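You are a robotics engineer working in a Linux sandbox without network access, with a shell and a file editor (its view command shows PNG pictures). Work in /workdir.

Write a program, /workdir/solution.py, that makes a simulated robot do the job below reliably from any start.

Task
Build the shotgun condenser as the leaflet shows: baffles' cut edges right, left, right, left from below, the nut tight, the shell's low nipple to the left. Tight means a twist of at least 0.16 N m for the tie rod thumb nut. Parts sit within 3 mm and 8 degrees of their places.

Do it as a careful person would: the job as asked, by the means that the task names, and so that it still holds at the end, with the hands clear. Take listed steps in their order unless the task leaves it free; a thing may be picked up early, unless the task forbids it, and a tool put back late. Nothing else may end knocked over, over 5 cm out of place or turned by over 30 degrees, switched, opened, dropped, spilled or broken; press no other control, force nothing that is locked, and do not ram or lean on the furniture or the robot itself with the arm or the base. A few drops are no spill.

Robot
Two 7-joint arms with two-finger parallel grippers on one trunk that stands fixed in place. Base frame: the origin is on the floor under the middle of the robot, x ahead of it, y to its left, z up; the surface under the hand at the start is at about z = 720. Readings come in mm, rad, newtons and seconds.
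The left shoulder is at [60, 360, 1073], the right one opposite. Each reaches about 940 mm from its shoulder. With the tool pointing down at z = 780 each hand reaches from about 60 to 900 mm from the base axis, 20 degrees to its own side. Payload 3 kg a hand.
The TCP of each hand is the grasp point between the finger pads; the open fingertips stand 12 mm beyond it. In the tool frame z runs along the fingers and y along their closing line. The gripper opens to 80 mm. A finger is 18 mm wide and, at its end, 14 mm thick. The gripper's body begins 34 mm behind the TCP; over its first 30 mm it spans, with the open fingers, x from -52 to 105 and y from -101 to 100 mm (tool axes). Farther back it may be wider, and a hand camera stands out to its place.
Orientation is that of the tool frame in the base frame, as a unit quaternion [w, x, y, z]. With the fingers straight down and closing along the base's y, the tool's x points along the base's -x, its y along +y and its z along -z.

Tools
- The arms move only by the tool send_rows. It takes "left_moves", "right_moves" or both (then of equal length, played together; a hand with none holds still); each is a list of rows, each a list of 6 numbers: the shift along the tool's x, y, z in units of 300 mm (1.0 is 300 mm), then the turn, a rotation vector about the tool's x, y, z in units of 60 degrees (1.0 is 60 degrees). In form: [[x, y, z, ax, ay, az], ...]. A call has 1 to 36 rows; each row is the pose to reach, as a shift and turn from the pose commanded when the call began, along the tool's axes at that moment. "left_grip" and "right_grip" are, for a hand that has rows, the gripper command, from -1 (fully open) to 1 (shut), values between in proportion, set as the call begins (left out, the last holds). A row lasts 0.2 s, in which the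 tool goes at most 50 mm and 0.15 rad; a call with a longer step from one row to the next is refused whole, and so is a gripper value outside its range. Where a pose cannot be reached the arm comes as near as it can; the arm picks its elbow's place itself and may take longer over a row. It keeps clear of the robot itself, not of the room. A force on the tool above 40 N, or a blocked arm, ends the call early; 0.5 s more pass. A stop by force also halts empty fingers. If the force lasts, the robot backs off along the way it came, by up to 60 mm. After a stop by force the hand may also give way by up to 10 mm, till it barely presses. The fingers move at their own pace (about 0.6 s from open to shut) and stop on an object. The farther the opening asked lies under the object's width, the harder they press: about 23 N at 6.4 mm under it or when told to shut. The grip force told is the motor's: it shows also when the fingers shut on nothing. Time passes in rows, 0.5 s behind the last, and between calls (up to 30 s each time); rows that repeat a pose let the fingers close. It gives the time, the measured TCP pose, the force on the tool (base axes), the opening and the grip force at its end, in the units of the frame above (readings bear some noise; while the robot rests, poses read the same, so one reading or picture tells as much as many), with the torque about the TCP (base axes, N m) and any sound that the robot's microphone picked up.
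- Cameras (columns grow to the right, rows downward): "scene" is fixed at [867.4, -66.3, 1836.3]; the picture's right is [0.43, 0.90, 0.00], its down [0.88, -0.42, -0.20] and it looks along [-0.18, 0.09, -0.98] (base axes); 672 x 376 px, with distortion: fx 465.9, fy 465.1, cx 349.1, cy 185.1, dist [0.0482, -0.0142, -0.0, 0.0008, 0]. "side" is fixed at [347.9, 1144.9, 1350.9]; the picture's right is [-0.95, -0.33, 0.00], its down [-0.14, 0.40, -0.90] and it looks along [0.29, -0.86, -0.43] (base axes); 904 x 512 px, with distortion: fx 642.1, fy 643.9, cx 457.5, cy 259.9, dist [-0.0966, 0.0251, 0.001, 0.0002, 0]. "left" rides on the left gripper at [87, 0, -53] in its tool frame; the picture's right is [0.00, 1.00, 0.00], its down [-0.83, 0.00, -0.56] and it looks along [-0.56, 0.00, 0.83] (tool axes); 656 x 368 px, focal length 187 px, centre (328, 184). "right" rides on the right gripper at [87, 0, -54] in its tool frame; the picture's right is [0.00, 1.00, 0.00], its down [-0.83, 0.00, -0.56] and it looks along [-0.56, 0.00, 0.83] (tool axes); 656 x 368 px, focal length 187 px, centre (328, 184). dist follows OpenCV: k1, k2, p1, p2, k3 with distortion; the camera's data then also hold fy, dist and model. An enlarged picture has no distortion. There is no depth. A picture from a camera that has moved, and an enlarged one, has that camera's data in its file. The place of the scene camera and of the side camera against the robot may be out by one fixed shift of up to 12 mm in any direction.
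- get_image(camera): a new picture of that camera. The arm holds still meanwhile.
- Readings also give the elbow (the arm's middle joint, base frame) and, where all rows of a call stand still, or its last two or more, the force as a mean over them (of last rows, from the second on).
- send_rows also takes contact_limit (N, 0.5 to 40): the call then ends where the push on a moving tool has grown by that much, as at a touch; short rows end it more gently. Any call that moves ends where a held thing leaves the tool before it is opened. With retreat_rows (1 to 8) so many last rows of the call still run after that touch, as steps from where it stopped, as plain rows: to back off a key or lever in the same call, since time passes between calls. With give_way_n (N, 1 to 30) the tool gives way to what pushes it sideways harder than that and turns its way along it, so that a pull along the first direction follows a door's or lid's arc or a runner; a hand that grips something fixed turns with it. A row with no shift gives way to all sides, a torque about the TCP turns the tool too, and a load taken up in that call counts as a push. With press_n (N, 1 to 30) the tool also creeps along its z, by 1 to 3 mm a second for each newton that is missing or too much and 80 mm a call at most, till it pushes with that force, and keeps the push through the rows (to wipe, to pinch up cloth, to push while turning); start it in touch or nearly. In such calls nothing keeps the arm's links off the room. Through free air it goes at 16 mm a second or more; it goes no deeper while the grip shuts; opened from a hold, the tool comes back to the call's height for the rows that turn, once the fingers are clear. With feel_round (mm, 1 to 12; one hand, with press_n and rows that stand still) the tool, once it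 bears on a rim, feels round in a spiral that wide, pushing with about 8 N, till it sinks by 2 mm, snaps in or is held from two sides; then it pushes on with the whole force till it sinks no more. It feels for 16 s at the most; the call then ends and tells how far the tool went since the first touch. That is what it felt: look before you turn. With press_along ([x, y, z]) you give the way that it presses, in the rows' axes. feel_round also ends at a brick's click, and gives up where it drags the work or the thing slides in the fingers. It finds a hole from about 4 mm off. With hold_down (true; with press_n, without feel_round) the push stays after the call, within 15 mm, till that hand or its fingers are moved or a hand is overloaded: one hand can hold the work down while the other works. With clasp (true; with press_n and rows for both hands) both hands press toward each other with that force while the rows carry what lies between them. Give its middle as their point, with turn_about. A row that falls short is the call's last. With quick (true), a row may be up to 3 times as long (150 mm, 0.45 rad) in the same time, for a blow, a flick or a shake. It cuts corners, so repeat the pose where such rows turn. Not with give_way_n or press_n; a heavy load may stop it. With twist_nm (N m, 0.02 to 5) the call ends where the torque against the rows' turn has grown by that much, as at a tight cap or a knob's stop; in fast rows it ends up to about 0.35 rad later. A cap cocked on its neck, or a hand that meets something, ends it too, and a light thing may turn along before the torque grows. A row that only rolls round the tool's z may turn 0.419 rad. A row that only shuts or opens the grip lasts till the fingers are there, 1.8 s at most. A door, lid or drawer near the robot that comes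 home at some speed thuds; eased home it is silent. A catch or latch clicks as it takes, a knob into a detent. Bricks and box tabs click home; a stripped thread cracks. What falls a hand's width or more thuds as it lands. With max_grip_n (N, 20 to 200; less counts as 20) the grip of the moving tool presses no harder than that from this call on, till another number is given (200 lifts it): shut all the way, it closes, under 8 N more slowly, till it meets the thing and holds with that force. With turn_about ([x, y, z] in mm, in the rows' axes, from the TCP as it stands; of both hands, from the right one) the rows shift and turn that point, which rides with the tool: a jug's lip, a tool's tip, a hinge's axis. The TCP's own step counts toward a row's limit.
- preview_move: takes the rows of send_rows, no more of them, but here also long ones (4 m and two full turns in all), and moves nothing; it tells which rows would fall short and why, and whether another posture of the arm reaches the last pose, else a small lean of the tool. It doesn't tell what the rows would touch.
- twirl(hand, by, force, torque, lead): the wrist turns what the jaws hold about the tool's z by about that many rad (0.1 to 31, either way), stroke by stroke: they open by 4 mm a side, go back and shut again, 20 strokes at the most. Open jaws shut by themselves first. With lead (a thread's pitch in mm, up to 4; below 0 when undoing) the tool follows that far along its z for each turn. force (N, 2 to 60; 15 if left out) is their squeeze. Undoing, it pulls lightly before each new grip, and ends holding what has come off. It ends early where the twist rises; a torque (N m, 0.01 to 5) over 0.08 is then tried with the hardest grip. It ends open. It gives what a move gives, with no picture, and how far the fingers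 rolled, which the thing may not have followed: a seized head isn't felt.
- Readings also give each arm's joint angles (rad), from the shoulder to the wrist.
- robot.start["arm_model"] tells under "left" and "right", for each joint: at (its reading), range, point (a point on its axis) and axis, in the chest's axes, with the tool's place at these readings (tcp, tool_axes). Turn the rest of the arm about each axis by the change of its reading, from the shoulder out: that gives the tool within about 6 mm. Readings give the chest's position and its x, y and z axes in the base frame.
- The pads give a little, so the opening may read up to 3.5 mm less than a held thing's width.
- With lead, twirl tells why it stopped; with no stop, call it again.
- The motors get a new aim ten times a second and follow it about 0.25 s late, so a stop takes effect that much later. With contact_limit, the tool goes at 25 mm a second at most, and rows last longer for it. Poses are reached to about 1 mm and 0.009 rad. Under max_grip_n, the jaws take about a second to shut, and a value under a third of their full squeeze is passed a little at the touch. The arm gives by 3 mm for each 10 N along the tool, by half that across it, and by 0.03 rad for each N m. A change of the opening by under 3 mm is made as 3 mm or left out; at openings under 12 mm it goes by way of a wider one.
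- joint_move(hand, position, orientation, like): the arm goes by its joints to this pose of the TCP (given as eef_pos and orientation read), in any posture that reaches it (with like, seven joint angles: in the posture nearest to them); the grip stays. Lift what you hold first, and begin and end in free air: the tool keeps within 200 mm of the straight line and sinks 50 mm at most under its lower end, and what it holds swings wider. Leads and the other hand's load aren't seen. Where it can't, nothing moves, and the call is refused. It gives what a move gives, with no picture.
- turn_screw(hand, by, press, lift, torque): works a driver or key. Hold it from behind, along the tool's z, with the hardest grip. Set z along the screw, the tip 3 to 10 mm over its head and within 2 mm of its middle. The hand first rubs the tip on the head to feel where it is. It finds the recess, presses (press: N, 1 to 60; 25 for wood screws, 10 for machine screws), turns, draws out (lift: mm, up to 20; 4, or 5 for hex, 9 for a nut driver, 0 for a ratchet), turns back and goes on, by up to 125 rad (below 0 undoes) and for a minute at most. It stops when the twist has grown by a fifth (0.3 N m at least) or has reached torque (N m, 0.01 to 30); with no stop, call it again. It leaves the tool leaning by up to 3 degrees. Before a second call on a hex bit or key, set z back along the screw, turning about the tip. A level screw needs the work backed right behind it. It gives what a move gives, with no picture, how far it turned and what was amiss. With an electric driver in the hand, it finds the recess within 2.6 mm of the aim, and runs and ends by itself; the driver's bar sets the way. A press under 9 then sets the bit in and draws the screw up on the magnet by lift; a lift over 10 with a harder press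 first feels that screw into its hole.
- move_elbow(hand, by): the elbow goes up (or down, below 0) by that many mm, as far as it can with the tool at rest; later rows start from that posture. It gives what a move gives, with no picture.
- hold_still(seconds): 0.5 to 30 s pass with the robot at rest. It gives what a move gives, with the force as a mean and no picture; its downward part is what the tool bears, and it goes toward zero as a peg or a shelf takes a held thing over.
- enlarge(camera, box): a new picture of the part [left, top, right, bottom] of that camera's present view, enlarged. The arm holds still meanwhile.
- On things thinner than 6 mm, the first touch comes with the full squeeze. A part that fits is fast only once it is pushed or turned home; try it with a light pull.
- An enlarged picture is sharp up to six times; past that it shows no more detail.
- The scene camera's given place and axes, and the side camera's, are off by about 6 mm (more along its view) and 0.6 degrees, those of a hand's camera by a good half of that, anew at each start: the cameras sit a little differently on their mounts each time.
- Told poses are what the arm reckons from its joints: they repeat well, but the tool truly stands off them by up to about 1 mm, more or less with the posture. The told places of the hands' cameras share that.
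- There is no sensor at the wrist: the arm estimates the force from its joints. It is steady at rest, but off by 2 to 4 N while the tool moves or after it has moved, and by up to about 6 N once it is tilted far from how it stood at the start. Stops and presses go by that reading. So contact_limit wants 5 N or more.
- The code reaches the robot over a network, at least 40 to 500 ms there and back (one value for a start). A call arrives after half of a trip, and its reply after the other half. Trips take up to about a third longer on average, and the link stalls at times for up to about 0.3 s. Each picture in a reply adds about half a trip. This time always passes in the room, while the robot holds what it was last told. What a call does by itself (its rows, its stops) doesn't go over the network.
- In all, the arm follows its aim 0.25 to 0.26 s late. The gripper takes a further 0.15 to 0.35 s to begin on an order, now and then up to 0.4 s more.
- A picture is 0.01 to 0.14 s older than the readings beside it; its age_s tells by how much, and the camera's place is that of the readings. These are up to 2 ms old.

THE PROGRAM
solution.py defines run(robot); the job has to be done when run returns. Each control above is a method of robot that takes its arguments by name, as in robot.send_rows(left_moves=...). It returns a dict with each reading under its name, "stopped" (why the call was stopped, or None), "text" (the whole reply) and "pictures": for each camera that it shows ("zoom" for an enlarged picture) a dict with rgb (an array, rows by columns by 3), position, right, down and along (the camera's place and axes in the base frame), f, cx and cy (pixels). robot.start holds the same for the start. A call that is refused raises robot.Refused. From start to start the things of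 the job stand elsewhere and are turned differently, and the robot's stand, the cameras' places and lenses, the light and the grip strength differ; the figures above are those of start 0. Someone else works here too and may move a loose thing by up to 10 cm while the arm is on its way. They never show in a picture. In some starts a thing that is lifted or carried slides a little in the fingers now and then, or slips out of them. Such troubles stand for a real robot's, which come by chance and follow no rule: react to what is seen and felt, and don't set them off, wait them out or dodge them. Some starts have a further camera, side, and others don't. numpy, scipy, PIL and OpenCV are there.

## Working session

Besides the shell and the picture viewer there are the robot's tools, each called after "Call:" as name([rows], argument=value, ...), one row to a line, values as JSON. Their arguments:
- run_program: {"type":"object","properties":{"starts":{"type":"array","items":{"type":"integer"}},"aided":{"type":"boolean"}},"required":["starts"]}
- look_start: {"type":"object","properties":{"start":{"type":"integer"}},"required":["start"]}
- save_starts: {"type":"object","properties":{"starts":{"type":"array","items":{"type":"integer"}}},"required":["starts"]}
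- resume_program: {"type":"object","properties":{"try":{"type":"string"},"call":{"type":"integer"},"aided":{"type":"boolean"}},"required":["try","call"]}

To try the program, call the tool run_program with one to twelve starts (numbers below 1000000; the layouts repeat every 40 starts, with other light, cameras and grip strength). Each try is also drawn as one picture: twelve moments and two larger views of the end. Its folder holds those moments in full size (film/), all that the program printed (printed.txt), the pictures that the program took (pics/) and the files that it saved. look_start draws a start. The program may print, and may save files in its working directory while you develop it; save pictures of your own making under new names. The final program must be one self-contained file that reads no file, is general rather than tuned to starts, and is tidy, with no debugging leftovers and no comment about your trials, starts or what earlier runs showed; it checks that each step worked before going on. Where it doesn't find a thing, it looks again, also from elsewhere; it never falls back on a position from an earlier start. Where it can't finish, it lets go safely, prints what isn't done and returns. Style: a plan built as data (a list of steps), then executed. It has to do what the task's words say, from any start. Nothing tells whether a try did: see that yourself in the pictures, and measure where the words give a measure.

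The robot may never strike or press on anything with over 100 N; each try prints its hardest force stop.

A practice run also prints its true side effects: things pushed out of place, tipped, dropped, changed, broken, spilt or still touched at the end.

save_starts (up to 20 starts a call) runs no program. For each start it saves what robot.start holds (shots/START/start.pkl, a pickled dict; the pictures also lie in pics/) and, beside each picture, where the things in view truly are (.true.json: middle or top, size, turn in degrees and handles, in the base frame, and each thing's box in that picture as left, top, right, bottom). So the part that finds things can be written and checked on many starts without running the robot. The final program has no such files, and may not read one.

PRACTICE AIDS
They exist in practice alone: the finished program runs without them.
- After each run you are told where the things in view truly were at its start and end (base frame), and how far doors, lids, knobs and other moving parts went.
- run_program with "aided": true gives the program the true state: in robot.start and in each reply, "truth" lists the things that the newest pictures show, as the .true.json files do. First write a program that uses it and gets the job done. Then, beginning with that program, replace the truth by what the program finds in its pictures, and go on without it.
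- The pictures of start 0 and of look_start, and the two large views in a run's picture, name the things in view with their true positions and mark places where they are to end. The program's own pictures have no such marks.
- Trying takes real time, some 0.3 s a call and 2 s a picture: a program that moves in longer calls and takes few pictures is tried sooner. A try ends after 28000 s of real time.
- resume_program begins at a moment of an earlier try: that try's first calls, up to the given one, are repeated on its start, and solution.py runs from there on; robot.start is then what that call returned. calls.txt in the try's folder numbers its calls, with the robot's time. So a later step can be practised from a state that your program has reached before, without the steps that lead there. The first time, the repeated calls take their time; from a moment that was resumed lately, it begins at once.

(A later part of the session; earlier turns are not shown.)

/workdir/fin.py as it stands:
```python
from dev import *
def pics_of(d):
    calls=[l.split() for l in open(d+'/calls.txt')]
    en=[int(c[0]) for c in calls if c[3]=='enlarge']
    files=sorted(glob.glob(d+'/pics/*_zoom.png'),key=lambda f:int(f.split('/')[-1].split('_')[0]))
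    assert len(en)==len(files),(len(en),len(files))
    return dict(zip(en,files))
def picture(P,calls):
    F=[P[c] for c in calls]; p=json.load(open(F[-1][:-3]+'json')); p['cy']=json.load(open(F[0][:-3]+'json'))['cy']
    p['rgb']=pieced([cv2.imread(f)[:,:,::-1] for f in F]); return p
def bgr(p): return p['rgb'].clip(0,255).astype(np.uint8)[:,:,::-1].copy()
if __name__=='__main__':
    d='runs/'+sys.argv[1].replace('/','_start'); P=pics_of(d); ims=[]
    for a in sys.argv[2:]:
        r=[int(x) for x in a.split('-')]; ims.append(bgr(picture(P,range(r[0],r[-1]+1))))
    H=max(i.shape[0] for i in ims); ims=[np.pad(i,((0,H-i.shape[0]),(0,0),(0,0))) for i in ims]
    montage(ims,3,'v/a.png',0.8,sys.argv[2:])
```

Call:
run_program(starts=[68,69,70,71,72,73,74,75,76,77,78,79])

```text
start 68: the program ran to its end; ended at 1033 s after 498 calls; force stops 1, the hardest at 40 N; side effects: none; picture: runs/024_start68/film.png
truly, at the start (base frame, mm): vapour tube middle [765.0, 265.0, 783.0], turned -90.0 degrees; vapour tube middle [765.0, 205.0, 783.0], turned -90.0 degrees; vapour tube middle [765.0, 145.0, 783.0], turned -90.0 degrees; vapour tube middle [765.0, 85.0, 783.0], turned -90.0 degrees; brass spacer middle [629.0, 265.0, 739.0], turned -177.0 degrees; cut baffle middle [685.0, 286.0, 745.0], turned -90.0 degrees; brass spacer middle [785.0, 338.0, 727.0], turned 79.0 degrees; cut baffle middle [685.0, 195.0, 745.0], turned 90.0 degrees; brass spacer middle [638.0, 312.0, 739.0], turned 24.0 degrees; cut baffle middle [685.0, 126.0, 745.0], turned -90.0 degrees; brass spacer middle [605.0, 119.0, 739.0], turned -90.0 degrees; cut baffle middle [685.0, 35.0, 745.0], turned 90.0 degrees; brass spacer middle [621.0, 41.0, 739.0], turned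 -76.0 degrees; brass tube sheet middle [625.0, -285.0, 747.0], turned -90.0 degrees; condenser shell middle [750.0, -315.0, 784.0], turned -90.0 degrees; inlet cone middle [774.0, -492.0, 766.0], turned -60.0 degrees
truly, at the end (base frame, mm): vapour tube middle [674.0, -83.0, 820.0], turned -135.0 degrees; vapour tube middle [696.0, -106.0, 819.0], turned -134.0 degrees; vapour tube middle [696.0, -84.0, 820.0], turned 166.0 degrees; vapour tube middle [674.0, -105.0, 819.0], turned -45.0 degrees; brass spacer middle [685.0, -95.0, 840.0], turned -159.0 degrees; cut baffle middle [685.0, -89.0, 796.0], turned -89.0 degrees; brass spacer middle [685.0, -94.0, 857.0], turned 157.0 degrees; cut baffle middle [685.0, -89.0, 831.0], turned -91.0 degrees; brass spacer middle [685.0, -94.0, 787.0], turned 23.0 degrees; cut baffle middle [685.0, -100.0, 849.0], turned 88.0 degrees; brass spacer middle [685.0, -94.0, 805.0], turned -76.0 degrees; cut baffle middle [685.0, -100.0, 814.0], turned 90.0 degrees; brass spacer middle [685.0, -95.0, 822.0], turned -47.0 degrees; brass tube sheet middle [686.0, -95.0, 868.0], turned -91.0 degrees; condenser shell middle [685.0, -95.0, 820.0], turned -90.0 degrees; inlet cone middle [685.0, -95.0, 889.0], turned -8.0 degrees
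baffle 1, cut edge right: stopped in row 12 (left hand): the held thing left the tool; the commanded pose is now the measured one
baffle 4, cut edge left: the fingers met something on their way down
baffle 4, cut edge left: the baffle is no longer where it was
spacer 5: stopped in row 1 (left hand): the force on the tool passed its limit at 40 N (the readings are from after the stop); the commanded pose is now the measured one
Done.

start 69: the program ran to its end; ended at 1215 s after 499 calls; force stops 0; side effects: none; picture: runs/024_start69/film.png
truly, at the start (base frame, mm): vapour tube middle [665.0, 365.0, 783.0], turned -90.0 degrees; vapour tube middle [665.0, 305.0, 783.0], turned -90.0 degrees; vapour tube middle [665.0, 245.0, 783.0], turned -90.0 degrees; vapour tube middle [665.0, 185.0, 783.0], turned -90.0 degrees; brass spacer middle [521.0, 473.0, 727.0], turned 180.0 degrees; cut baffle middle [585.0, 386.0, 745.0], turned -90.0 degrees; brass spacer middle [638.0, 418.0, 739.0], turned 135.0 degrees; cut baffle middle [585.0, 294.0, 745.0], turned 90.0 degrees; brass spacer middle [514.0, 325.0, 739.0], turned -177.0 degrees; cut baffle middle [585.0, 226.0, 745.0], turned -90.0 degrees; brass spacer middle [483.0, -39.0, 739.0], turned -1.0 degrees; cut baffle middle [585.0, 134.0, 745.0], turned 90.0 degrees; brass spacer middle [565.0, 179.0, 739.0], turned 173.0 degrees; brass tube sheet middle [525.0, -185.0, 747.0], turned -90.0 degrees; condenser shell middle [696.0, -241.0, 784.0], turned -88.0 degrees; inlet cone middle [573.0, -274.0, 766.0], turned -114.0 degrees
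truly, at the end (base frame, mm): vapour tube middle [596.0, 16.0, 819.0], turned 163.0 degrees; vapour tube middle [574.0, 16.0, 820.0], turned -135.0 degrees; vapour tube middle [574.0, -6.0, 820.0], turned -44.0 degrees; vapour tube middle [596.0, -6.0, 819.0], turned -135.0 degrees; brass spacer middle [585.0, 5.0, 857.0], turned -27.0 degrees; cut baffle middle [585.0, 11.0, 831.0], turned -89.0 degrees; brass spacer middle [585.0, 5.0, 805.0], turned 136.0 degrees; cut baffle middle [585.0, -1.0, 849.0], turned 90.0 degrees; brass spacer middle [585.0, 4.0, 822.0], turned 167.0 degrees; cut baffle middle [586.0, 10.0, 796.0], turned -90.0 degrees; brass spacer middle [585.0, 5.0, 840.0], turned 29.0 degrees; cut baffle middle [585.0, -1.0, 814.0], turned 91.0 degrees; brass spacer middle [586.0, 5.0, 787.0], turned -113.0 degrees; brass tube sheet middle [585.0, 5.0, 868.0], turned -92.0 degrees; condenser shell middle [585.0, 5.0, 820.0], turned -90.0 degrees; inlet cone middle [585.0, 5.0, 890.0], turned -99.0 degrees
tube 1: stopped in row 8 (left hand): the held thing left the tool; the commanded pose is now the measured one
tube 1: stopped in row 8 (left hand): the held thing left the tool; the commanded pose is now the measured one
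spacer 2: stopped in row 10 (left hand): the held thing left the tool; the commanded pose is now the measured one
tube sheet: stopped in row 8 (right hand): the held thing left the tool; the commanded pose is now the measured one
Done.

start 70: the program ran to its end; ended at 1011 s after 452 calls; force stops 0; side effects: none; picture: runs/024_start70/film.png
truly, at the start (base frame, mm): vapour tube middle [865.0, 315.0, 783.0], turned -90.0 degrees; vapour tube middle [865.0, 255.0, 783.0], turned -90.0 degrees; vapour tube middle [865.0, 195.0, 783.0], turned -90.0 degrees; vapour tube middle [865.0, 135.0, 783.0], turned -90.0 degrees; brass spacer middle [800.0, 383.0, 727.0], turned -125.0 degrees; cut baffle middle [785.0, 336.0, 745.0], turned -90.0 degrees; brass spacer middle [673.0, 337.0, 739.0], turned -71.0 degrees; cut baffle middle [785.0, 245.0, 745.0], turned 90.0 degrees; brass spacer middle [708.0, 339.0, 739.0], turned -55.0 degrees; cut baffle middle [785.0, 176.0, 745.0], turned -90.0 degrees; brass spacer middle [692.0, 83.0, 739.0], turned -27.0 degrees; cut baffle middle [785.0, 85.0, 745.0], turned 90.0 degrees; brass spacer middle [680.0, -85.0, 739.0], turned 17.0 degrees; brass tube sheet middle [725.0, -235.0, 747.0], turned -90.0 degrees; condenser shell middle [897.0, -299.0, 784.0], turned 98.0 degrees; inlet cone middle [797.0, -418.0, 766.0], turned -67.0 degrees
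truly, at the end (base frame, mm): vapour tube middle [796.0, -56.0, 820.0], turned -135.0 degrees; vapour tube middle [774.0, -34.0, 820.0], turned -134.0 degrees; vapour tube middle [774.0, -55.0, 820.0], turned -59.0 degrees; vapour tube middle [796.0, -34.0, 820.0], turned -74.0 degrees; brass spacer middle [785.0, -45.0, 857.0], turned -37.0 degrees; cut baffle middle [785.0, -39.0, 796.0], turned -91.0 degrees; brass spacer middle [785.0, -45.0, 787.0], turned -67.0 degrees; cut baffle middle [785.0, -50.0, 848.0], turned 87.0 degrees; brass spacer middle [785.0, -44.0, 840.0], turned -12.0 degrees; cut baffle middle [785.0, -39.0, 831.0], turned -92.0 degrees; brass spacer middle [785.0, -45.0, 822.0], turned 7.0 degrees; cut baffle middle [785.0, -50.0, 814.0], turned 89.0 degrees; brass spacer middle [785.0, -45.0, 805.0], turned 58.0 degrees; brass tube sheet middle [785.0, -45.0, 868.0], turned -93.0 degrees; condenser shell middle [785.0, -45.0, 820.0], turned -90.0 degrees; inlet cone middle [785.0, -45.0, 889.0], turned -38.0 degrees
Done.

start 71: the program ran to its end; ended at 954 s after 413 calls; force stops 0; side effects: none; picture: runs/024_start71/film.png
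truly, at the start (base frame, mm): vapour tube middle [765.0, 365.0, 783.0], turned -90.0 degrees; vapour tube middle [765.0, 305.0, 783.0], turned -90.0 degrees; vapour tube middle [765.0, 245.0, 783.0], turned -90.0 degrees; vapour tube middle [765.0, 185.0, 783.0], turned -90.0 degrees; brass spacer middle [558.0, 395.0, 739.0], turned 103.0 degrees; cut baffle middle [685.0, 386.0, 745.0], turned -90.0 degrees; brass spacer middle [673.0, 464.0, 727.0], turned 127.0 degrees; cut baffle middle [685.0, 294.0, 745.0], turned 90.0 degrees; brass spacer middle [539.0, 244.0, 739.0], turned 25.0 degrees; cut baffle middle [685.0, 226.0, 745.0], turned -90.0 degrees; brass spacer middle [592.0, -10.0, 739.0], turned 39.0 degrees; cut baffle middle [685.0, 134.0, 745.0], turned 90.0 degrees; brass spacer middle [587.0, 123.0, 739.0], turned -45.0 degrees; brass tube sheet middle [625.0, -185.0, 747.0], turned -90.0 degrees; condenser shell middle [807.0, -221.0, 784.0], turned 148.0 degrees; inlet cone middle [699.0, -363.0, 766.0], turned -122.0 degrees
truly, at the end (base frame, mm): vapour tube middle [696.0, 16.0, 819.0], turned 165.0 degrees; vapour tube middle [674.0, -6.0, 820.0], turned -60.0 degrees; vapour tube middle [674.0, 16.0, 819.0], turned -120.0 degrees; vapour tube middle [696.0, -6.0, 820.0], turned -135.0 degrees; brass spacer middle [685.0, 5.0, 805.0], turned 113.0 degrees; cut baffle middle [685.0, 10.0, 831.0], turned -90.0 degrees; brass spacer middle [685.0, 5.0, 822.0], turned 113.0 degrees; cut baffle middle [685.0, -1.0, 814.0], turned 90.0 degrees; brass spacer middle [685.0, 5.0, 787.0], turned 9.0 degrees; cut baffle middle [685.0, 11.0, 796.0], turned -90.0 degrees; brass spacer middle [685.0, 5.0, 857.0], turned 36.0 degrees; cut baffle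 middle [685.0, -1.0, 848.0], turned 88.0 degrees; brass spacer middle [685.0, 4.0, 840.0], turned -22.0 degrees; brass tube sheet middle [685.0, 5.0, 868.0], turned -92.0 degrees; condenser shell middle [685.0, 5.0, 820.0], turned -90.0 degrees; inlet cone middle [685.0, 5.0, 889.0], turned -92.0 degrees
Done.

start 72: the program ran to its end; ended at 975 s after 416 calls; force stops 0; side effects: none; picture: runs/024_start72/film.png
truly, at the start (base frame, mm): vapour tube middle [765.0, 215.0, 783.0], turned -90.0 degrees; vapour tube middle [765.0, 155.0, 783.0], turned -90.0 degrees; vapour tube middle [765.0, 95.0, 783.0], turned -90.0 degrees; vapour tube middle [765.0, 35.0, 783.0], turned -90.0 degrees; brass spacer middle [559.0, 133.0, 739.0], turned -139.0 degrees; cut baffle middle [685.0, 236.0, 745.0], turned -90.0 degrees; brass spacer middle [613.0, 284.0, 727.0], turned 149.0 degrees; cut baffle middle [685.0, 145.0, 745.0], turned 90.0 degrees; brass spacer middle [734.0, 323.0, 727.0], turned -159.0 degrees; cut baffle middle [685.0, 76.0, 745.0], turned -90.0 degrees; brass spacer middle [590.0, -145.0, 739.0], turned 136.0 degrees; cut baffle middle [685.0, -15.0, 745.0], turned 90.0 degrees; brass spacer middle [589.0, -29.0, 739.0], turned 151.0 degrees; brass tube sheet middle [625.0, -335.0, 747.0], turned -90.0 degrees; condenser shell middle [732.0, -432.0, 784.0], turned -114.0 degrees; inlet cone middle [738.0, -553.0, 766.0], turned 85.0 degrees
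truly, at the end (base frame, mm): vapour tube middle [696.0, -156.0, 819.0], turned -135.0 degrees; vapour tube middle [696.0, -134.0, 820.0], turned -61.0 degrees; vapour tube middle [674.0, -133.0, 820.0], turned -120.0 degrees; vapour tube middle [674.0, -156.0, 819.0], turned -44.0 degrees; brass spacer middle [685.0, -145.0, 805.0], turned -111.0 degrees; cut baffle middle [685.0, -139.0, 831.0], turned -92.0 degrees; brass spacer middle [685.0, -145.0, 857.0], turned -112.0 degrees; cut baffle middle [685.0, -151.0, 848.0], turned 90.0 degrees; brass spacer middle [685.0, -145.0, 787.0], turned -158.0 degrees; cut baffle middle [685.0, -139.0, 796.0], turned -91.0 degrees; brass spacer middle [685.0, -145.0, 840.0], turned 160.0 degrees; cut baffle middle [685.0, -151.0, 814.0], turned 91.0 degrees; brass spacer middle [685.0, -145.0, 822.0], turned 176.0 degrees; brass tube sheet middle [686.0, -145.0, 868.0], turned -92.0 degrees; condenser shell middle [685.0, -145.0, 820.0], turned -90.0 degrees; inlet cone middle [686.0, -145.0, 889.0], turned 122.0 degrees
Done.

start 73: the program ran to its end; ended at 1068 s after 419 calls; force stops 0; side effects: none; picture: runs/024_start73/film.png
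truly, at the start (base frame, mm): vapour tube middle [815.0, 365.0, 783.0], turned -90.0 degrees; vapour tube middle [815.0, 305.0, 783.0], turned -90.0 degrees; vapour tube middle [815.0, 245.0, 783.0], turned -90.0 degrees; vapour tube middle [815.0, 185.0, 783.0], turned -90.0 degrees; brass spacer middle [788.0, 436.0, 727.0], turned -44.0 degrees; cut baffle middle [735.0, 386.0, 745.0], turned -90.0 degrees; brass spacer middle [785.0, 275.0, 739.0], turned 30.0 degrees; cut baffle middle [735.0, 295.0, 745.0], turned 90.0 degrees; brass spacer middle [754.0, 472.0, 727.0], turned -69.0 degrees; cut baffle middle [735.0, 226.0, 745.0], turned -90.0 degrees; brass spacer middle [642.0, 42.0, 739.0], turned -166.0 degrees; cut baffle middle [735.0, 135.0, 745.0], turned 90.0 degrees; brass spacer middle [669.0, 181.0, 739.0], turned 92.0 degrees; brass tube sheet middle [675.0, -185.0, 747.0], turned -90.0 degrees; condenser shell middle [893.0, -257.0, 772.0], turned 120.0 degrees; inlet cone middle [727.0, -431.0, 762.0], turned 70.0 degrees
truly, at the end (base frame, mm): vapour tube middle [746.0, 16.0, 819.0], turned 151.0 degrees; vapour tube middle [724.0, -5.0, 820.0], turned -60.0 degrees; vapour tube middle [724.0, 17.0, 820.0], turned -120.0 degrees; vapour tube middle [746.0, -6.0, 819.0], turned -135.0 degrees; brass spacer middle [735.0, 5.0, 857.0], turned -136.0 degrees; cut baffle middle [735.0, 11.0, 831.0], turned -93.0 degrees; brass spacer middle [735.0, 5.0, 787.0], turned 22.0 degrees; cut baffle middle [735.0, 0.0, 814.0], turned 89.0 degrees; brass spacer middle [735.0, 5.0, 822.0], turned -86.0 degrees; cut baffle middle [735.0, 11.0, 796.0], turned -90.0 degrees; brass spacer middle [735.0, 5.0, 805.0], turned -138.0 degrees; cut baffle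 middle [735.0, -1.0, 848.0], turned 88.0 degrees; brass spacer middle [735.0, 5.0, 840.0], turned 94.0 degrees; brass tube sheet middle [735.0, 6.0, 868.0], turned -92.0 degrees; condenser shell middle [735.0, 5.0, 820.0], turned -91.0 degrees; inlet cone middle [735.0, 5.0, 889.0], turned -169.0 degrees
Done.

start 74: the program ran to its end; ended at 1571 s after 458 calls; force stops 0; side effects: none; picture: runs/024_start74/film.png
truly, at the start (base frame, mm): vapour tube middle [665.0, 265.0, 783.0], turned -90.0 degrees; vapour tube middle [665.0, 205.0, 783.0], turned -90.0 degrees; vapour tube middle [665.0, 145.0, 783.0], turned -90.0 degrees; vapour tube middle [665.0, 85.0, 783.0], turned -90.0 degrees; brass spacer middle [506.0, 336.0, 727.0], turned -126.0 degrees; cut baffle middle [585.0, 286.0, 745.0], turned -90.0 degrees; brass spacer middle [521.0, 157.0, 739.0], turned 120.0 degrees; cut baffle middle [585.0, 195.0, 745.0], turned 90.0 degrees; brass spacer middle [446.0, 311.0, 739.0], turned 66.0 degrees; cut baffle middle [585.0, 126.0, 745.0], turned -90.0 degrees; brass spacer middle [529.0, 71.0, 739.0], turned 119.0 degrees; cut baffle middle [585.0, 35.0, 745.0], turned 90.0 degrees; brass spacer middle [500.0, -136.0, 739.0], turned 89.0 degrees; brass tube sheet middle [525.0, -285.0, 747.0], turned -90.0 degrees; condenser shell middle [650.0, -315.0, 784.0], turned -90.0 degrees; inlet cone middle [551.0, -448.0, 766.0], turned -148.0 degrees
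truly, at the end (base frame, mm): vapour tube middle [574.0, -83.0, 820.0], turned -121.0 degrees; vapour tube middle [596.0, -84.0, 819.0], turned 165.0 degrees; vapour tube middle [595.0, -106.0, 819.0], turned -120.0 degrees; vapour tube middle [573.0, -105.0, 820.0], turned -31.0 degrees; brass spacer middle [585.0, -95.0, 857.0], turned -39.0 degrees; cut baffle middle [585.0, -89.0, 831.0], turned -92.0 degrees; brass spacer middle [584.0, -95.0, 805.0], turned 133.0 degrees; cut baffle middle [584.0, -100.0, 848.0], turned 88.0 degrees; brass spacer middle [585.0, -95.0, 822.0], turned 66.0 degrees; cut baffle middle [585.0, -89.0, 796.0], turned -91.0 degrees; brass spacer middle [585.0, -95.0, 787.0], turned 155.0 degrees; cut baffle middle [584.0, -100.0, 814.0], turned 90.0 degrees; brass spacer middle [585.0, -95.0, 840.0], turned 66.0 degrees; brass tube sheet middle [585.0, -94.0, 868.0], turned -94.0 degrees; condenser shell middle [585.0, -94.0, 820.0], turned -90.0 degrees; inlet cone middle [585.0, -94.0, 889.0], turned -103.0 degrees
thumb nut tight: the arm fell short
thumb nut tight: the arm fell short
thumb nut tight: the arm fell short
thumb nut tight: the arm fell short
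Done.

start 75: the program ran to its end; ended at 953 s after 589 calls; force stops 0; side effects: none; picture: runs/024_start75/film.png
truly, at the start (base frame, mm): vapour tube middle [765.0, 415.0, 783.0], turned -90.0 degrees; vapour tube middle [765.0, 355.0, 783.0], turned -90.0 degrees; vapour tube middle [765.0, 295.0, 783.0], turned -90.0 degrees; vapour tube middle [765.0, 235.0, 783.0], turned -90.0 degrees; brass spacer middle [723.0, 390.0, 739.0], turned 120.0 degrees; cut baffle middle [685.0, 436.0, 745.0], turned -90.0 degrees; brass spacer middle [555.0, 443.0, 739.0], turned -116.0 degrees; cut baffle middle [685.0, 345.0, 745.0], turned 90.0 degrees; brass spacer middle [632.0, 360.0, 739.0], turned -17.0 degrees; cut baffle middle [685.0, 276.0, 745.0], turned -90.0 degrees; brass spacer middle [637.0, 176.0, 739.0], turned -145.0 degrees; cut baffle middle [685.0, 185.0, 745.0], turned 90.0 degrees; brass spacer middle [627.0, 247.0, 739.0], turned 163.0 degrees; brass tube sheet middle [625.0, -135.0, 747.0], turned -90.0 degrees; condenser shell middle [750.0, -165.0, 784.0], turned -90.0 degrees; inlet cone middle [841.0, -281.0, 760.0], turned -26.0 degrees
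truly, at the end (base frame, mm): vapour tube middle [696.0, 69.0, 831.0], turned -78.0 degrees; vapour tube middle [672.0, 65.0, 831.0], turned -113.0 degrees; vapour tube middle [698.0, 47.0, 831.0], turned -1.0 degrees; vapour tube middle [676.0, 43.0, 831.0], turned -51.0 degrees; brass spacer middle [686.0, 56.0, 805.0], turned 171.0 degrees; cut baffle middle [685.0, 436.0, 745.0], turned -90.0 degrees; brass spacer middle [559.0, -173.0, 739.0], turned -157.0 degrees; cut baffle middle [692.0, 55.0, 813.0], turned 172.0 degrees; brass spacer middle [686.0, 56.0, 787.0], turned -35.0 degrees; cut baffle middle [680.0, 55.0, 831.0], turned 11.0 degrees; brass spacer middle [686.0, 56.0, 822.0], turned -57.0 degrees; cut baffle middle [681.0, 58.0, 796.0], turned -26.0 degrees; brass spacer middle [686.0, 56.0, 840.0], turned 77.0 degrees; brass tube sheet middle [625.0, -135.0, 747.0], turned -90.0 degrees; condenser shell middle [750.0, -165.0, 784.0], turned -90.0 degrees; inlet cone middle [842.0, -281.0, 760.0], turned -27.0 degrees
spacer 4: the part has not gone on
spacer 4: the part has not gone on
spacer 4: the arm fell short
spacer 4: the arm fell short
spacer 4: the part has not gone on
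spacer 4: the part has not gone on
spacer 4: the part has not gone on
spacer 4: the fingers have missed the spacer
spacer 4: the part has not gone on
spacer 4: the spacer is not on its seat
spacer 4: the part has not gone on
spacer 4: the part has not gone on
spacer 4: the part has not gone on
spacer 4: the part has not gone on
spacer 4: the part has not gone on
spacer 4: the part has not gone on
Not done: spacer 4, baffle 4, cut edge left, spacer 5, tube sheet, thumb nut on the rod, thumb nut tight, shell, low nipple left, cone

start 76: the program ran to its end; ended at 1096 s after 432 calls; force stops 0; side effects: none; picture: runs/024_start76/film.png
truly, at the start (base frame, mm): vapour tube middle [765.0, 265.0, 783.0], turned -90.0 degrees; vapour tube middle [765.0, 205.0, 783.0], turned -90.0 degrees; vapour tube middle [765.0, 145.0, 783.0], turned -90.0 degrees; vapour tube middle [765.0, 85.0, 783.0], turned -90.0 degrees; brass spacer middle [611.0, 310.0, 739.0], turned 77.0 degrees; cut baffle middle [685.0, 286.0, 745.0], turned -90.0 degrees; brass spacer middle [610.0, 188.0, 739.0], turned 56.0 degrees; cut baffle middle [685.0, 195.0, 745.0], turned 90.0 degrees; brass spacer middle [552.0, 264.0, 739.0], turned -154.0 degrees; cut baffle middle [685.0, 126.0, 745.0], turned -90.0 degrees; brass spacer middle [601.0, -23.0, 739.0], turned -73.0 degrees; cut baffle middle [685.0, 35.0, 745.0], turned 90.0 degrees; brass spacer middle [584.0, -99.0, 739.0], turned 155.0 degrees; brass tube sheet middle [625.0, -285.0, 747.0], turned -90.0 degrees; condenser shell middle [809.0, -342.0, 784.0], turned -1.0 degrees; inlet cone middle [848.0, -436.0, 754.0], turned 45.0 degrees
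truly, at the end (base frame, mm): vapour tube middle [674.0, -84.0, 820.0], turned -122.0 degrees; vapour tube middle [696.0, -106.0, 819.0], turned -69.0 degrees; vapour tube middle [696.0, -83.0, 820.0], turned 174.0 degrees; vapour tube middle [674.0, -106.0, 819.0], turned -94.0 degrees; brass spacer middle [685.0, -95.0, 805.0], turned 84.0 degrees; cut baffle middle [685.0, -89.0, 831.0], turned -89.0 degrees; brass spacer middle [685.0, -95.0, 857.0], turned 127.0 degrees; cut baffle middle [685.0, -100.0, 849.0], turned 90.0 degrees; brass spacer middle [685.0, -94.0, 787.0], turned -154.0 degrees; cut baffle middle [685.0, -89.0, 796.0], turned -90.0 degrees; brass spacer middle [685.0, -94.0, 822.0], turned -54.0 degrees; cut baffle middle [685.0, -100.0, 814.0], turned 91.0 degrees; brass spacer middle [685.0, -95.0, 840.0], turned 158.0 degrees; brass tube sheet middle [685.0, -94.0, 868.0], turned -91.0 degrees; condenser shell middle [685.0, -95.0, 820.0], turned -90.0 degrees; inlet cone middle [685.0, -95.0, 889.0], turned 74.0 degrees
spacer 4: stopped in row 7 (left hand): the held thing left the tool; the commanded pose is now the measured one
Done.

start 77: the program ran to its end; ended at 1093 s after 422 calls; force stops 0; side effects: none; picture: runs/024_start77/film.png
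truly, at the start (base frame, mm): vapour tube middle [665.0, 415.0, 783.0], turned -90.0 degrees; vapour tube middle [665.0, 355.0, 783.0], turned -90.0 degrees; vapour tube middle [665.0, 295.0, 783.0], turned -90.0 degrees; vapour tube middle [665.0, 235.0, 783.0], turned -90.0 degrees; brass spacer middle [502.0, 511.0, 727.0], turned -12.0 degrees; cut baffle middle [585.0, 436.0, 745.0], turned -90.0 degrees; brass spacer middle [474.0, 272.0, 739.0], turned 38.0 degrees; cut baffle middle [585.0, 344.0, 745.0], turned 90.0 degrees; brass spacer middle [635.0, 392.0, 739.0], turned 21.0 degrees; cut baffle middle [585.0, 276.0, 745.0], turned -90.0 degrees; brass spacer middle [506.0, 172.0, 739.0], turned -64.0 degrees; cut baffle middle [585.0, 184.0, 745.0], turned 90.0 degrees; brass spacer middle [505.0, 217.0, 739.0], turned -90.0 degrees; brass tube sheet middle [525.0, -135.0, 747.0], turned -90.0 degrees; condenser shell middle [704.0, -175.0, 784.0], turned -11.0 degrees; inlet cone middle [579.0, -340.0, 766.0], turned 170.0 degrees
truly, at the end (base frame, mm): vapour tube middle [596.0, 66.0, 819.0], turned 154.0 degrees; vapour tube middle [596.0, 44.0, 819.0], turned -150.0 degrees; vapour tube middle [574.0, 66.0, 820.0], turned -135.0 degrees; vapour tube middle [574.0, 44.0, 819.0], turned -45.0 degrees; brass spacer middle [585.0, 55.0, 822.0], turned -26.0 degrees; cut baffle middle [585.0, 61.0, 831.0], turned -90.0 degrees; brass spacer middle [585.0, 55.0, 787.0], turned 53.0 degrees; cut baffle middle [585.0, 49.0, 814.0], turned 89.0 degrees; brass spacer middle [585.0, 55.0, 805.0], turned 10.0 degrees; cut baffle middle [585.0, 61.0, 796.0], turned -90.0 degrees; brass spacer middle [585.0, 55.0, 840.0], turned -49.0 degrees; cut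 baffle middle [585.0, 49.0, 849.0], turned 88.0 degrees; brass spacer middle [585.0, 55.0, 857.0], turned -70.0 degrees; brass tube sheet middle [585.0, 55.0, 868.0], turned -91.0 degrees; condenser shell middle [585.0, 55.0, 820.0], turned -90.0 degrees; inlet cone middle [585.0, 55.0, 890.0], turned -142.0 degrees
Done.

start 78: the program ran to its end; ended at 1108 s after 509 calls; force stops 0; side effects: none; picture: runs/024_start78/film.png
truly, at the start (base frame, mm): vapour tube middle [715.0, 415.0, 783.0], turned -90.0 degrees; vapour tube middle [715.0, 355.0, 783.0], turned -90.0 degrees; vapour tube middle [715.0, 295.0, 783.0], turned -90.0 degrees; vapour tube middle [715.0, 235.0, 783.0], turned -90.0 degrees; brass spacer middle [491.0, 444.0, 739.0], turned 128.0 degrees; cut baffle middle [635.0, 436.0, 745.0], turned -90.0 degrees; brass spacer middle [671.0, 383.0, 739.0], turned -1.0 degrees; cut baffle middle [635.0, 344.0, 745.0], turned 90.0 degrees; brass spacer middle [495.0, 347.0, 739.0], turned -48.0 degrees; cut baffle middle [635.0, 276.0, 745.0], turned -90.0 degrees; brass spacer middle [534.0, 69.0, 739.0], turned -107.0 degrees; cut baffle middle [635.0, 184.0, 745.0], turned 90.0 degrees; brass spacer middle [564.0, 269.0, 739.0], turned 106.0 degrees; brass tube sheet middle [575.0, -135.0, 747.0], turned -90.0 degrees; condenser shell middle [675.0, -215.0, 784.0], turned -4.0 degrees; inlet cone middle [482.0, -198.0, 766.0], turned 178.0 degrees
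truly, at the end (base frame, mm): vapour tube middle [624.0, 44.0, 820.0], turned -59.0 degrees; vapour tube middle [646.0, 66.0, 819.0], turned 165.0 degrees; vapour tube middle [624.0, 66.0, 820.0], turned -125.0 degrees; vapour tube middle [646.0, 44.0, 819.0], turned -135.0 degrees; brass spacer middle [635.0, 55.0, 840.0], turned 111.0 degrees; cut baffle middle [635.0, 61.0, 831.0], turned -91.0 degrees; brass spacer middle [635.0, 56.0, 787.0], turned -23.0 degrees; cut baffle middle [635.0, 50.0, 814.0], turned 89.0 degrees; brass spacer middle [635.0, 55.0, 822.0], turned -48.0 degrees; cut baffle middle [635.0, 61.0, 796.0], turned -89.0 degrees; brass spacer middle [635.0, 55.0, 805.0], turned -77.0 degrees; cut baffle middle [635.0, 49.0, 848.0], turned 88.0 degrees; brass spacer middle [635.0, 55.0, 857.0], turned 173.0 degrees; brass tube sheet middle [635.0, 55.0, 868.0], turned -92.0 degrees; condenser shell middle [635.0, 55.0, 820.0], turned -90.0 degrees; inlet cone middle [635.0, 55.0, 889.0], turned -167.0 degrees
tube 1: stopped in row 12 (left hand): the held thing left the tool; the commanded pose is now the measured one
spacer 5: stopped in row 12 (left hand): the held thing left the tool; the commanded pose is now the measured one
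spacer 5: the spacer is no longer where it was
Done.

start 79: the program ran to its end; ended at 983 s after 416 calls; force stops 0; side effects: none; picture: runs/024_start79/film.png
truly, at the start (base frame, mm): vapour tube middle [715.0, 365.0, 783.0], turned -90.0 degrees; vapour tube middle [715.0, 305.0, 783.0], turned -90.0 degrees; vapour tube middle [715.0, 245.0, 783.0], turned -90.0 degrees; vapour tube middle [715.0, 185.0, 783.0], turned -90.0 degrees; brass spacer middle [589.0, 444.0, 727.0], turned -1.0 degrees; cut baffle middle [635.0, 386.0, 745.0], turned -90.0 degrees; brass spacer middle [672.0, 344.0, 739.0], turned -74.0 degrees; cut baffle middle [635.0, 294.0, 745.0], turned 90.0 degrees; brass spacer middle [736.0, 423.0, 739.0], turned 39.0 degrees; cut baffle middle [635.0, 226.0, 745.0], turned -90.0 degrees; brass spacer middle [605.0, 179.0, 739.0], turned 168.0 degrees; cut baffle middle [635.0, 134.0, 745.0], turned 90.0 degrees; brass spacer middle [538.0, 197.0, 739.0], turned -46.0 degrees; brass tube sheet middle [575.0, -185.0, 747.0], turned -90.0 degrees; condenser shell middle [700.0, -215.0, 784.0], turned -90.0 degrees; inlet cone middle [760.0, -342.0, 766.0], turned 135.0 degrees
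truly, at the end (base frame, mm): vapour tube middle [646.0, -6.0, 819.0], turned -150.0 degrees; vapour tube middle [624.0, -6.0, 819.0], turned -60.0 degrees; vapour tube middle [624.0, 16.0, 819.0], turned -120.0 degrees; vapour tube middle [646.0, 16.0, 819.0], turned 165.0 degrees; brass spacer middle [635.0, 5.0, 857.0], turned -24.0 degrees; cut baffle middle [635.0, 11.0, 831.0], turned -91.0 degrees; brass spacer middle [635.0, 5.0, 787.0], turned -72.0 degrees; cut baffle middle [635.0, 0.0, 848.0], turned 88.0 degrees; brass spacer middle [635.0, 5.0, 822.0], turned 38.0 degrees; cut baffle middle [635.0, 10.0, 796.0], turned -91.0 degrees; brass spacer middle [635.0, 5.0, 805.0], turned 180.0 degrees; cut baffle middle [635.0, -1.0, 814.0], turned 89.0 degrees; brass spacer middle [635.0, 6.0, 840.0], turned -52.0 degrees; brass tube sheet middle [635.0, 5.0, 868.0], turned -92.0 degrees; condenser shell middle [635.0, 5.0, 820.0], turned -89.0 degrees; inlet cone middle [635.0, 5.0, 889.0], turned 165.0 degrees
Done.
```

```bash
cd /workdir && cat > cl.py <<'EOF'
import sys
calls=[l.split() for l in open('runs/'+sys.argv[1].replace('/','_start')+'/calls.txt')]
s=''
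for c in calls:
    s+= {'enlarge':'e','send_rows':' S%s '%c[0],'hold_still':' HOLD%s(%s)\n'%(c[0],c[1]),'twirl':' T%s '%c[0]}.get(c[3],c[3])
print(s)
EOF
python3 cl.py 024/75; python3 cl.py 024/74 | tail -5; grep -v enlarge runs/024_start74/calls.txt | tail -90 | tr '\n' ';'
```

```text
 S1  S2 e S4 e S6 e S8 e S10 e S12 e S14 eeeeeee S22 eeeeeeeeee S33 e S35 eeeeeeeee S45  S46 e S48 e S50 e S52 e S54 eeee S59 eeee S64 eeeeeeeeeeeeee S79 e S81  S82  S83 eeeeee S90 eee S94 ee S97  S98 eee S102 e S104  S105  S106 eee S110 eee S114 ee S117  S118 eee S122 e S124  S125  S126 eee S130 eee S134 eee S138 ee S141  S142 eee S146 e S148  S149  S150 eee S154 eee S158 ee S161  S162 eee S166 e S168  S169  S170 eee S174 ee S177  S178 eee S182 e S184  S185  S186  S187 eee S191 eee S195  S196  S197 eee S201 e S203  S204  S205 eee S209 eee S213  S214 eee S218  S219 eee S223 e S225  S226  S227 eee S231 eee S235  S236  S237 eee S241 e S243  S244  S245 eee S249 ee S252  S253 eee S257 e S259  S260  S261 eee S265 eee S269  S270 eee S274  S275 eee S279 e S281  S282  S283 eee S287  S288 eee HOLD292(490.4)
 S293  S294  S295 eee S299 eee S303  S304 eee HOLD308(517.6)
 S309  S310  S311 eee S315 eee S319  HOLD320(526.9)
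 S321  S322  HOLD323(530.2)
 S324  S325 joint_move S327  S328  S329  S330  S331 e S333 e S335  S336  S337 eee S341  S342 eee HOLD346(583.8)
 S347  S348  S349 eee S353  S354 eee HOLD358(596.0)
 S359  S360  S361 eee S365  S366 eee HOLD370(608.0)
 S371  S372  S373  S374  S375  S376  S377 e S379 e S381  S382  S383  HOLD384(639.9)
 S385  S386  S387 eeeeeeeeee S398 e S400  S401 e S403  S404  S405 eee S409 eee S413  S414 eee HOLD418(698.6)
 S419  S420  S421 eee S425 eee S429  S430 eee S434  S435 eee S439 eee S443 eee HOLD447(724.5)
 S448  S449 eeeeeeeeeee S461 e S463 eeeeeee S471 eeeeeeeeeeeeeeeeeeeee S493 e S495  S496  S497 eee S501  S502 eee HOLD506(824.0)
 S507  S508  S509 eee S513  S514 eee HOLD518(839.8)
 S519  S520  S521 eee S525  S526 eee HOLD530(854.8)
 S531  S532  S533  S534  S535  S536  S537 e S539 e S541  S542  S543 eee S547 eee S551  S552 eee HOLD556(901.9)
 S557  S558  S559 eee S563  S564 eee HOLD568(917.6)
 S569  S570  S571 eee S575  S576 eee HOLD580(933.3)
 S581  S582  S583  S584  S585  S586  S587 e S589 
 S1  S2 e S4 e S6 e S8 e S10 e S12 e S14 eeeeeee S22 eeeeeee S30 eeeeeeeee S40  S41 e S43 e S45 e S47 e S49 eeee S54 eeee S59 eeeeeeeeeeeeee S74 e S76  S77  S78 eeeeee S85 eee S89 ee S92  S93 eee S97 e S99  S100  S101 eee S105 eee S109 eee S113 ee S116  S117 eee S121 e S123  S124  S125 eee S129 eee S133 ee S136  S137 eee S141 e S143  S144  S145 eee S149 eee S153 ee S156  S157 eee S161 e S163  S164  S165 eee S169 ee S172  S173 eee S177 e S179  S180  S181 eee S185 eee S189  S190  S191 eee S195 e S197  S198  S199 eee S203 ee S206  S207 eee S211 e S213  S214  S215 eee S219 eee S223  S224  S225 eee S229 e S231  S232  S233 eee S237 ee S240  S241 eee S245 e S247  S248  S249 eee S253 eee S257  S258  S259 eee S263 e S265  S266  S267 eee S271 ee S274  S275 eee S279 e S281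  S282  S283 eee S287 eee S291  S292  S293 eee S297 e S299  S300  S301 eee S305 ee S308  S309 eee S313  S314 e S316  S317  S318 eeeee S324 eee S328  S329  S330 eee S334 e S336  S337  S338 eee S342 e S344  S345 eee S349 eee S353  T354  S355  T356  S357  T358  S359  T360  S361  T362  S363  T364  S365  HOLD366(877.2)
 S367  S368  HOLD369(881.3)
 S370 joint_move S372 eee S376  T377  S378  T379  S380  S381  S382  S383  S384  S385  T386  S387  T388  S389  T390  S391  T392  S393  T394  S395  HOLD396(1259.2)
 S397  S398  HOLD399(1263.4)
 S400 joint_move S402 eee S406  T407  S408  T409  S410  T411  S412  S413  S414  S415  S416  S417  S418 eee S422 e S424  S425  S426 eee S430 eee S434  S435 ee S438  S439 ee S442 e S444  S445  S446 eee S450 ee S453  S454 eee S458 
318 607.7 s send_rows;324 615.1 s send_rows;328 621.3 s send_rows;329 622.7 s send_rows;330 624.4 s send_rows;334 631.2 s send_rows;336 634.5 s send_rows;337 636.0 s send_rows;338 642.0 s send_rows;342 646.5 s send_rows;344 648.5 s send_rows;345 650.1 s send_rows;349 653.2 s send_rows;353 656.8 s send_rows;354 685.6 s twirl;355 688.4 s send_rows;356 716.9 s twirl;357 719.7 s send_rows;358 748.4 s twirl;359 751.2 s send_rows;360 779.7 s twirl;361 782.5 s send_rows;362 811.3 s twirl;363 814.1 s send_rows;364 874.0 s twirl;365 875.9 s send_rows;366 877.2 s hold_still;367 879.0 s send_rows;368 880.0 s send_rows;369 881.3 s hold_still;370 883.3 s send_rows;371 887.5 s joint_move;372 889.9 s send_rows;376 893.5 s send_rows;377 952.4 s twirl;378 956.2 s send_rows;379 991.5 s twirl;380 994.0 s send_rows;381 995.4 s send_rows;382 997.5 s send_rows;383 1003.3 s send_rows;384 1004.7 s send_rows;385 1008.0 s send_rows;386 1041.5 s twirl;387 1044.3 s send_rows;388 1079.2 s twirl;389 1082.0 s send_rows;390 1126.2 s twirl;391 1129.1 s send_rows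;392 1200.9 s twirl;393 1202.5 s send_rows;394 1255.9 s twirl;395 1257.9 s send_rows;396 1259.2 s hold_still;397 1261.0 s send_rows;398 1262.1 s send_rows;399 1263.4 s hold_still;400 1265.4 s send_rows;401 1269.6 s joint_move;402 1272.0 s send_rows;406 1275.5 s send_rows;407 1350.6 s twirl;408 1354.6 s send_rows;409 1423.8 s twirl;410 1427.9 s send_rows;411 1466.5 s twirl;412 1468.7 s send_rows;413 1470.1 s send_rows;414 1472.7 s send_rows;415 1478.9 s send_rows;416 1480.8 s send_rows;417 1484.0 s send_rows;418 1485.6 s send_rows;422 1493.0 s send_rows;424 1502.1 s send_rows;425 1504.0 s send_rows;426 1508.9 s send_rows;430 1513.2 s send_rows;434 1524.2 s send_rows;435 1529.5 s send_rows;438 1532.4 s send_rows;439 1534.0 s send_rows;442 1541.5 s send_rows;444 1545.1 s send_rows;445 1546.4 s send_rows;446 1552.4 s send_rows;450 1560.2 s send_rows;453 1563.5 s send_rows;454 1565.2 s send_rows;458 1570.8 s send_rows;
```

View /workdir/runs/024_start75/film.png

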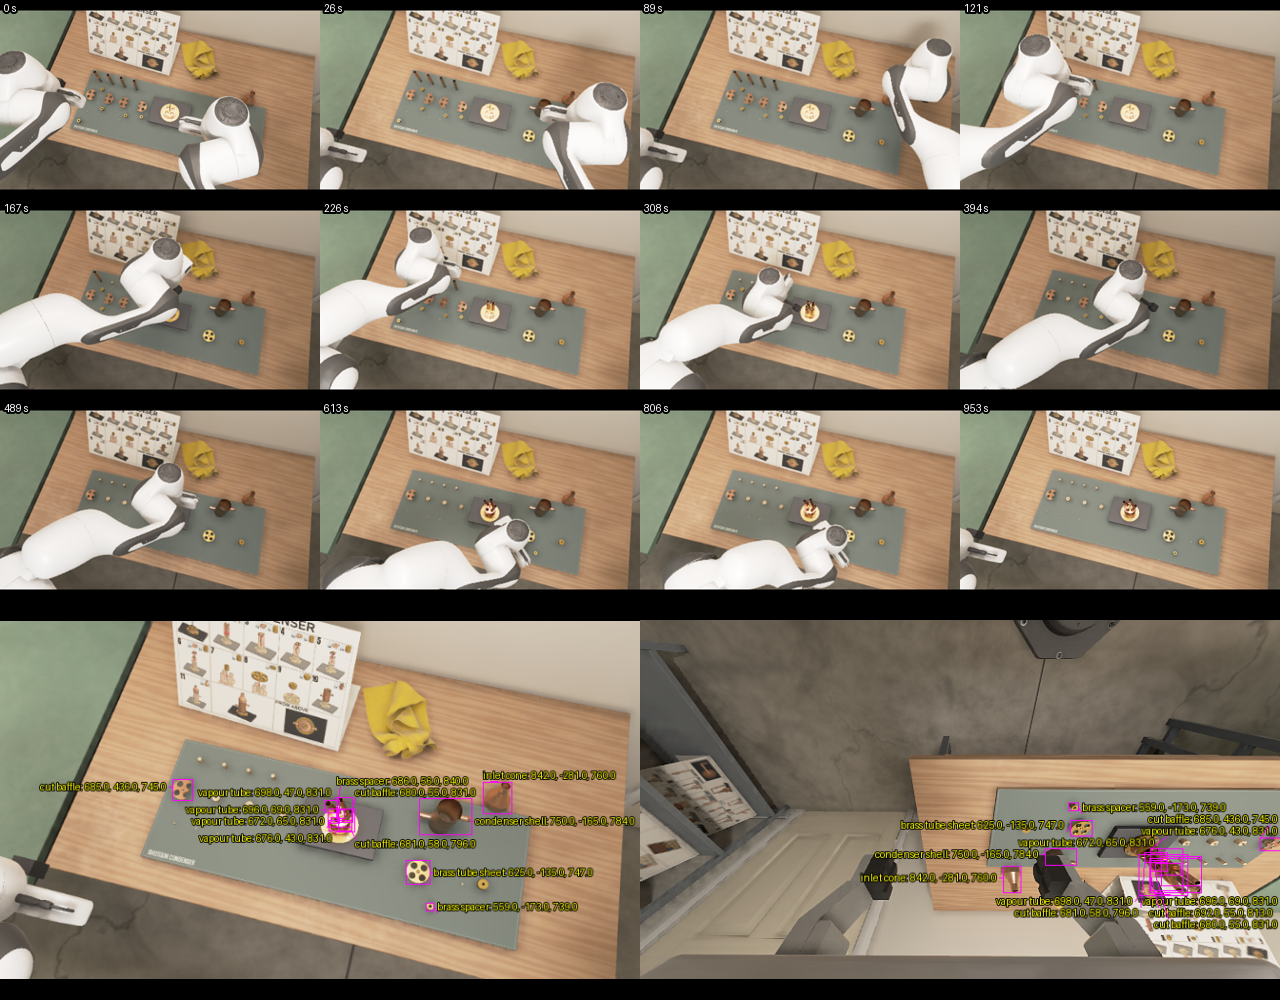

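```bash
cd /workdir && python3 fin.py 024/75 254-256 262-264 266-268 271-273 276-278 284-286 && grep -v enlarge runs/024_start75/calls.txt | awk '$1>250 && $1<300' | tr '\n' ';'
```

```text
252 425.9 s send_rows;253 427.2 s send_rows;257 433.2 s send_rows;259 436.7 s send_rows;260 438.5 s send_rows;261 443.1 s send_rows;265 445.4 s send_rows;269 448.9 s send_rows;270 458.2 s send_rows;274 461.2 s send_rows;275 462.5 s send_rows;279 469.6 s send_rows;281 472.3 s send_rows;282 473.4 s send_rows;283 478.1 s send_rows;287 481.8 s send_rows;288 488.6 s send_rows;292 490.4 s hold_still;293 491.2 s send_rows;294 492.7 s send_rows;295 493.6 s send_rows;299 495.3 s send_rows;
```

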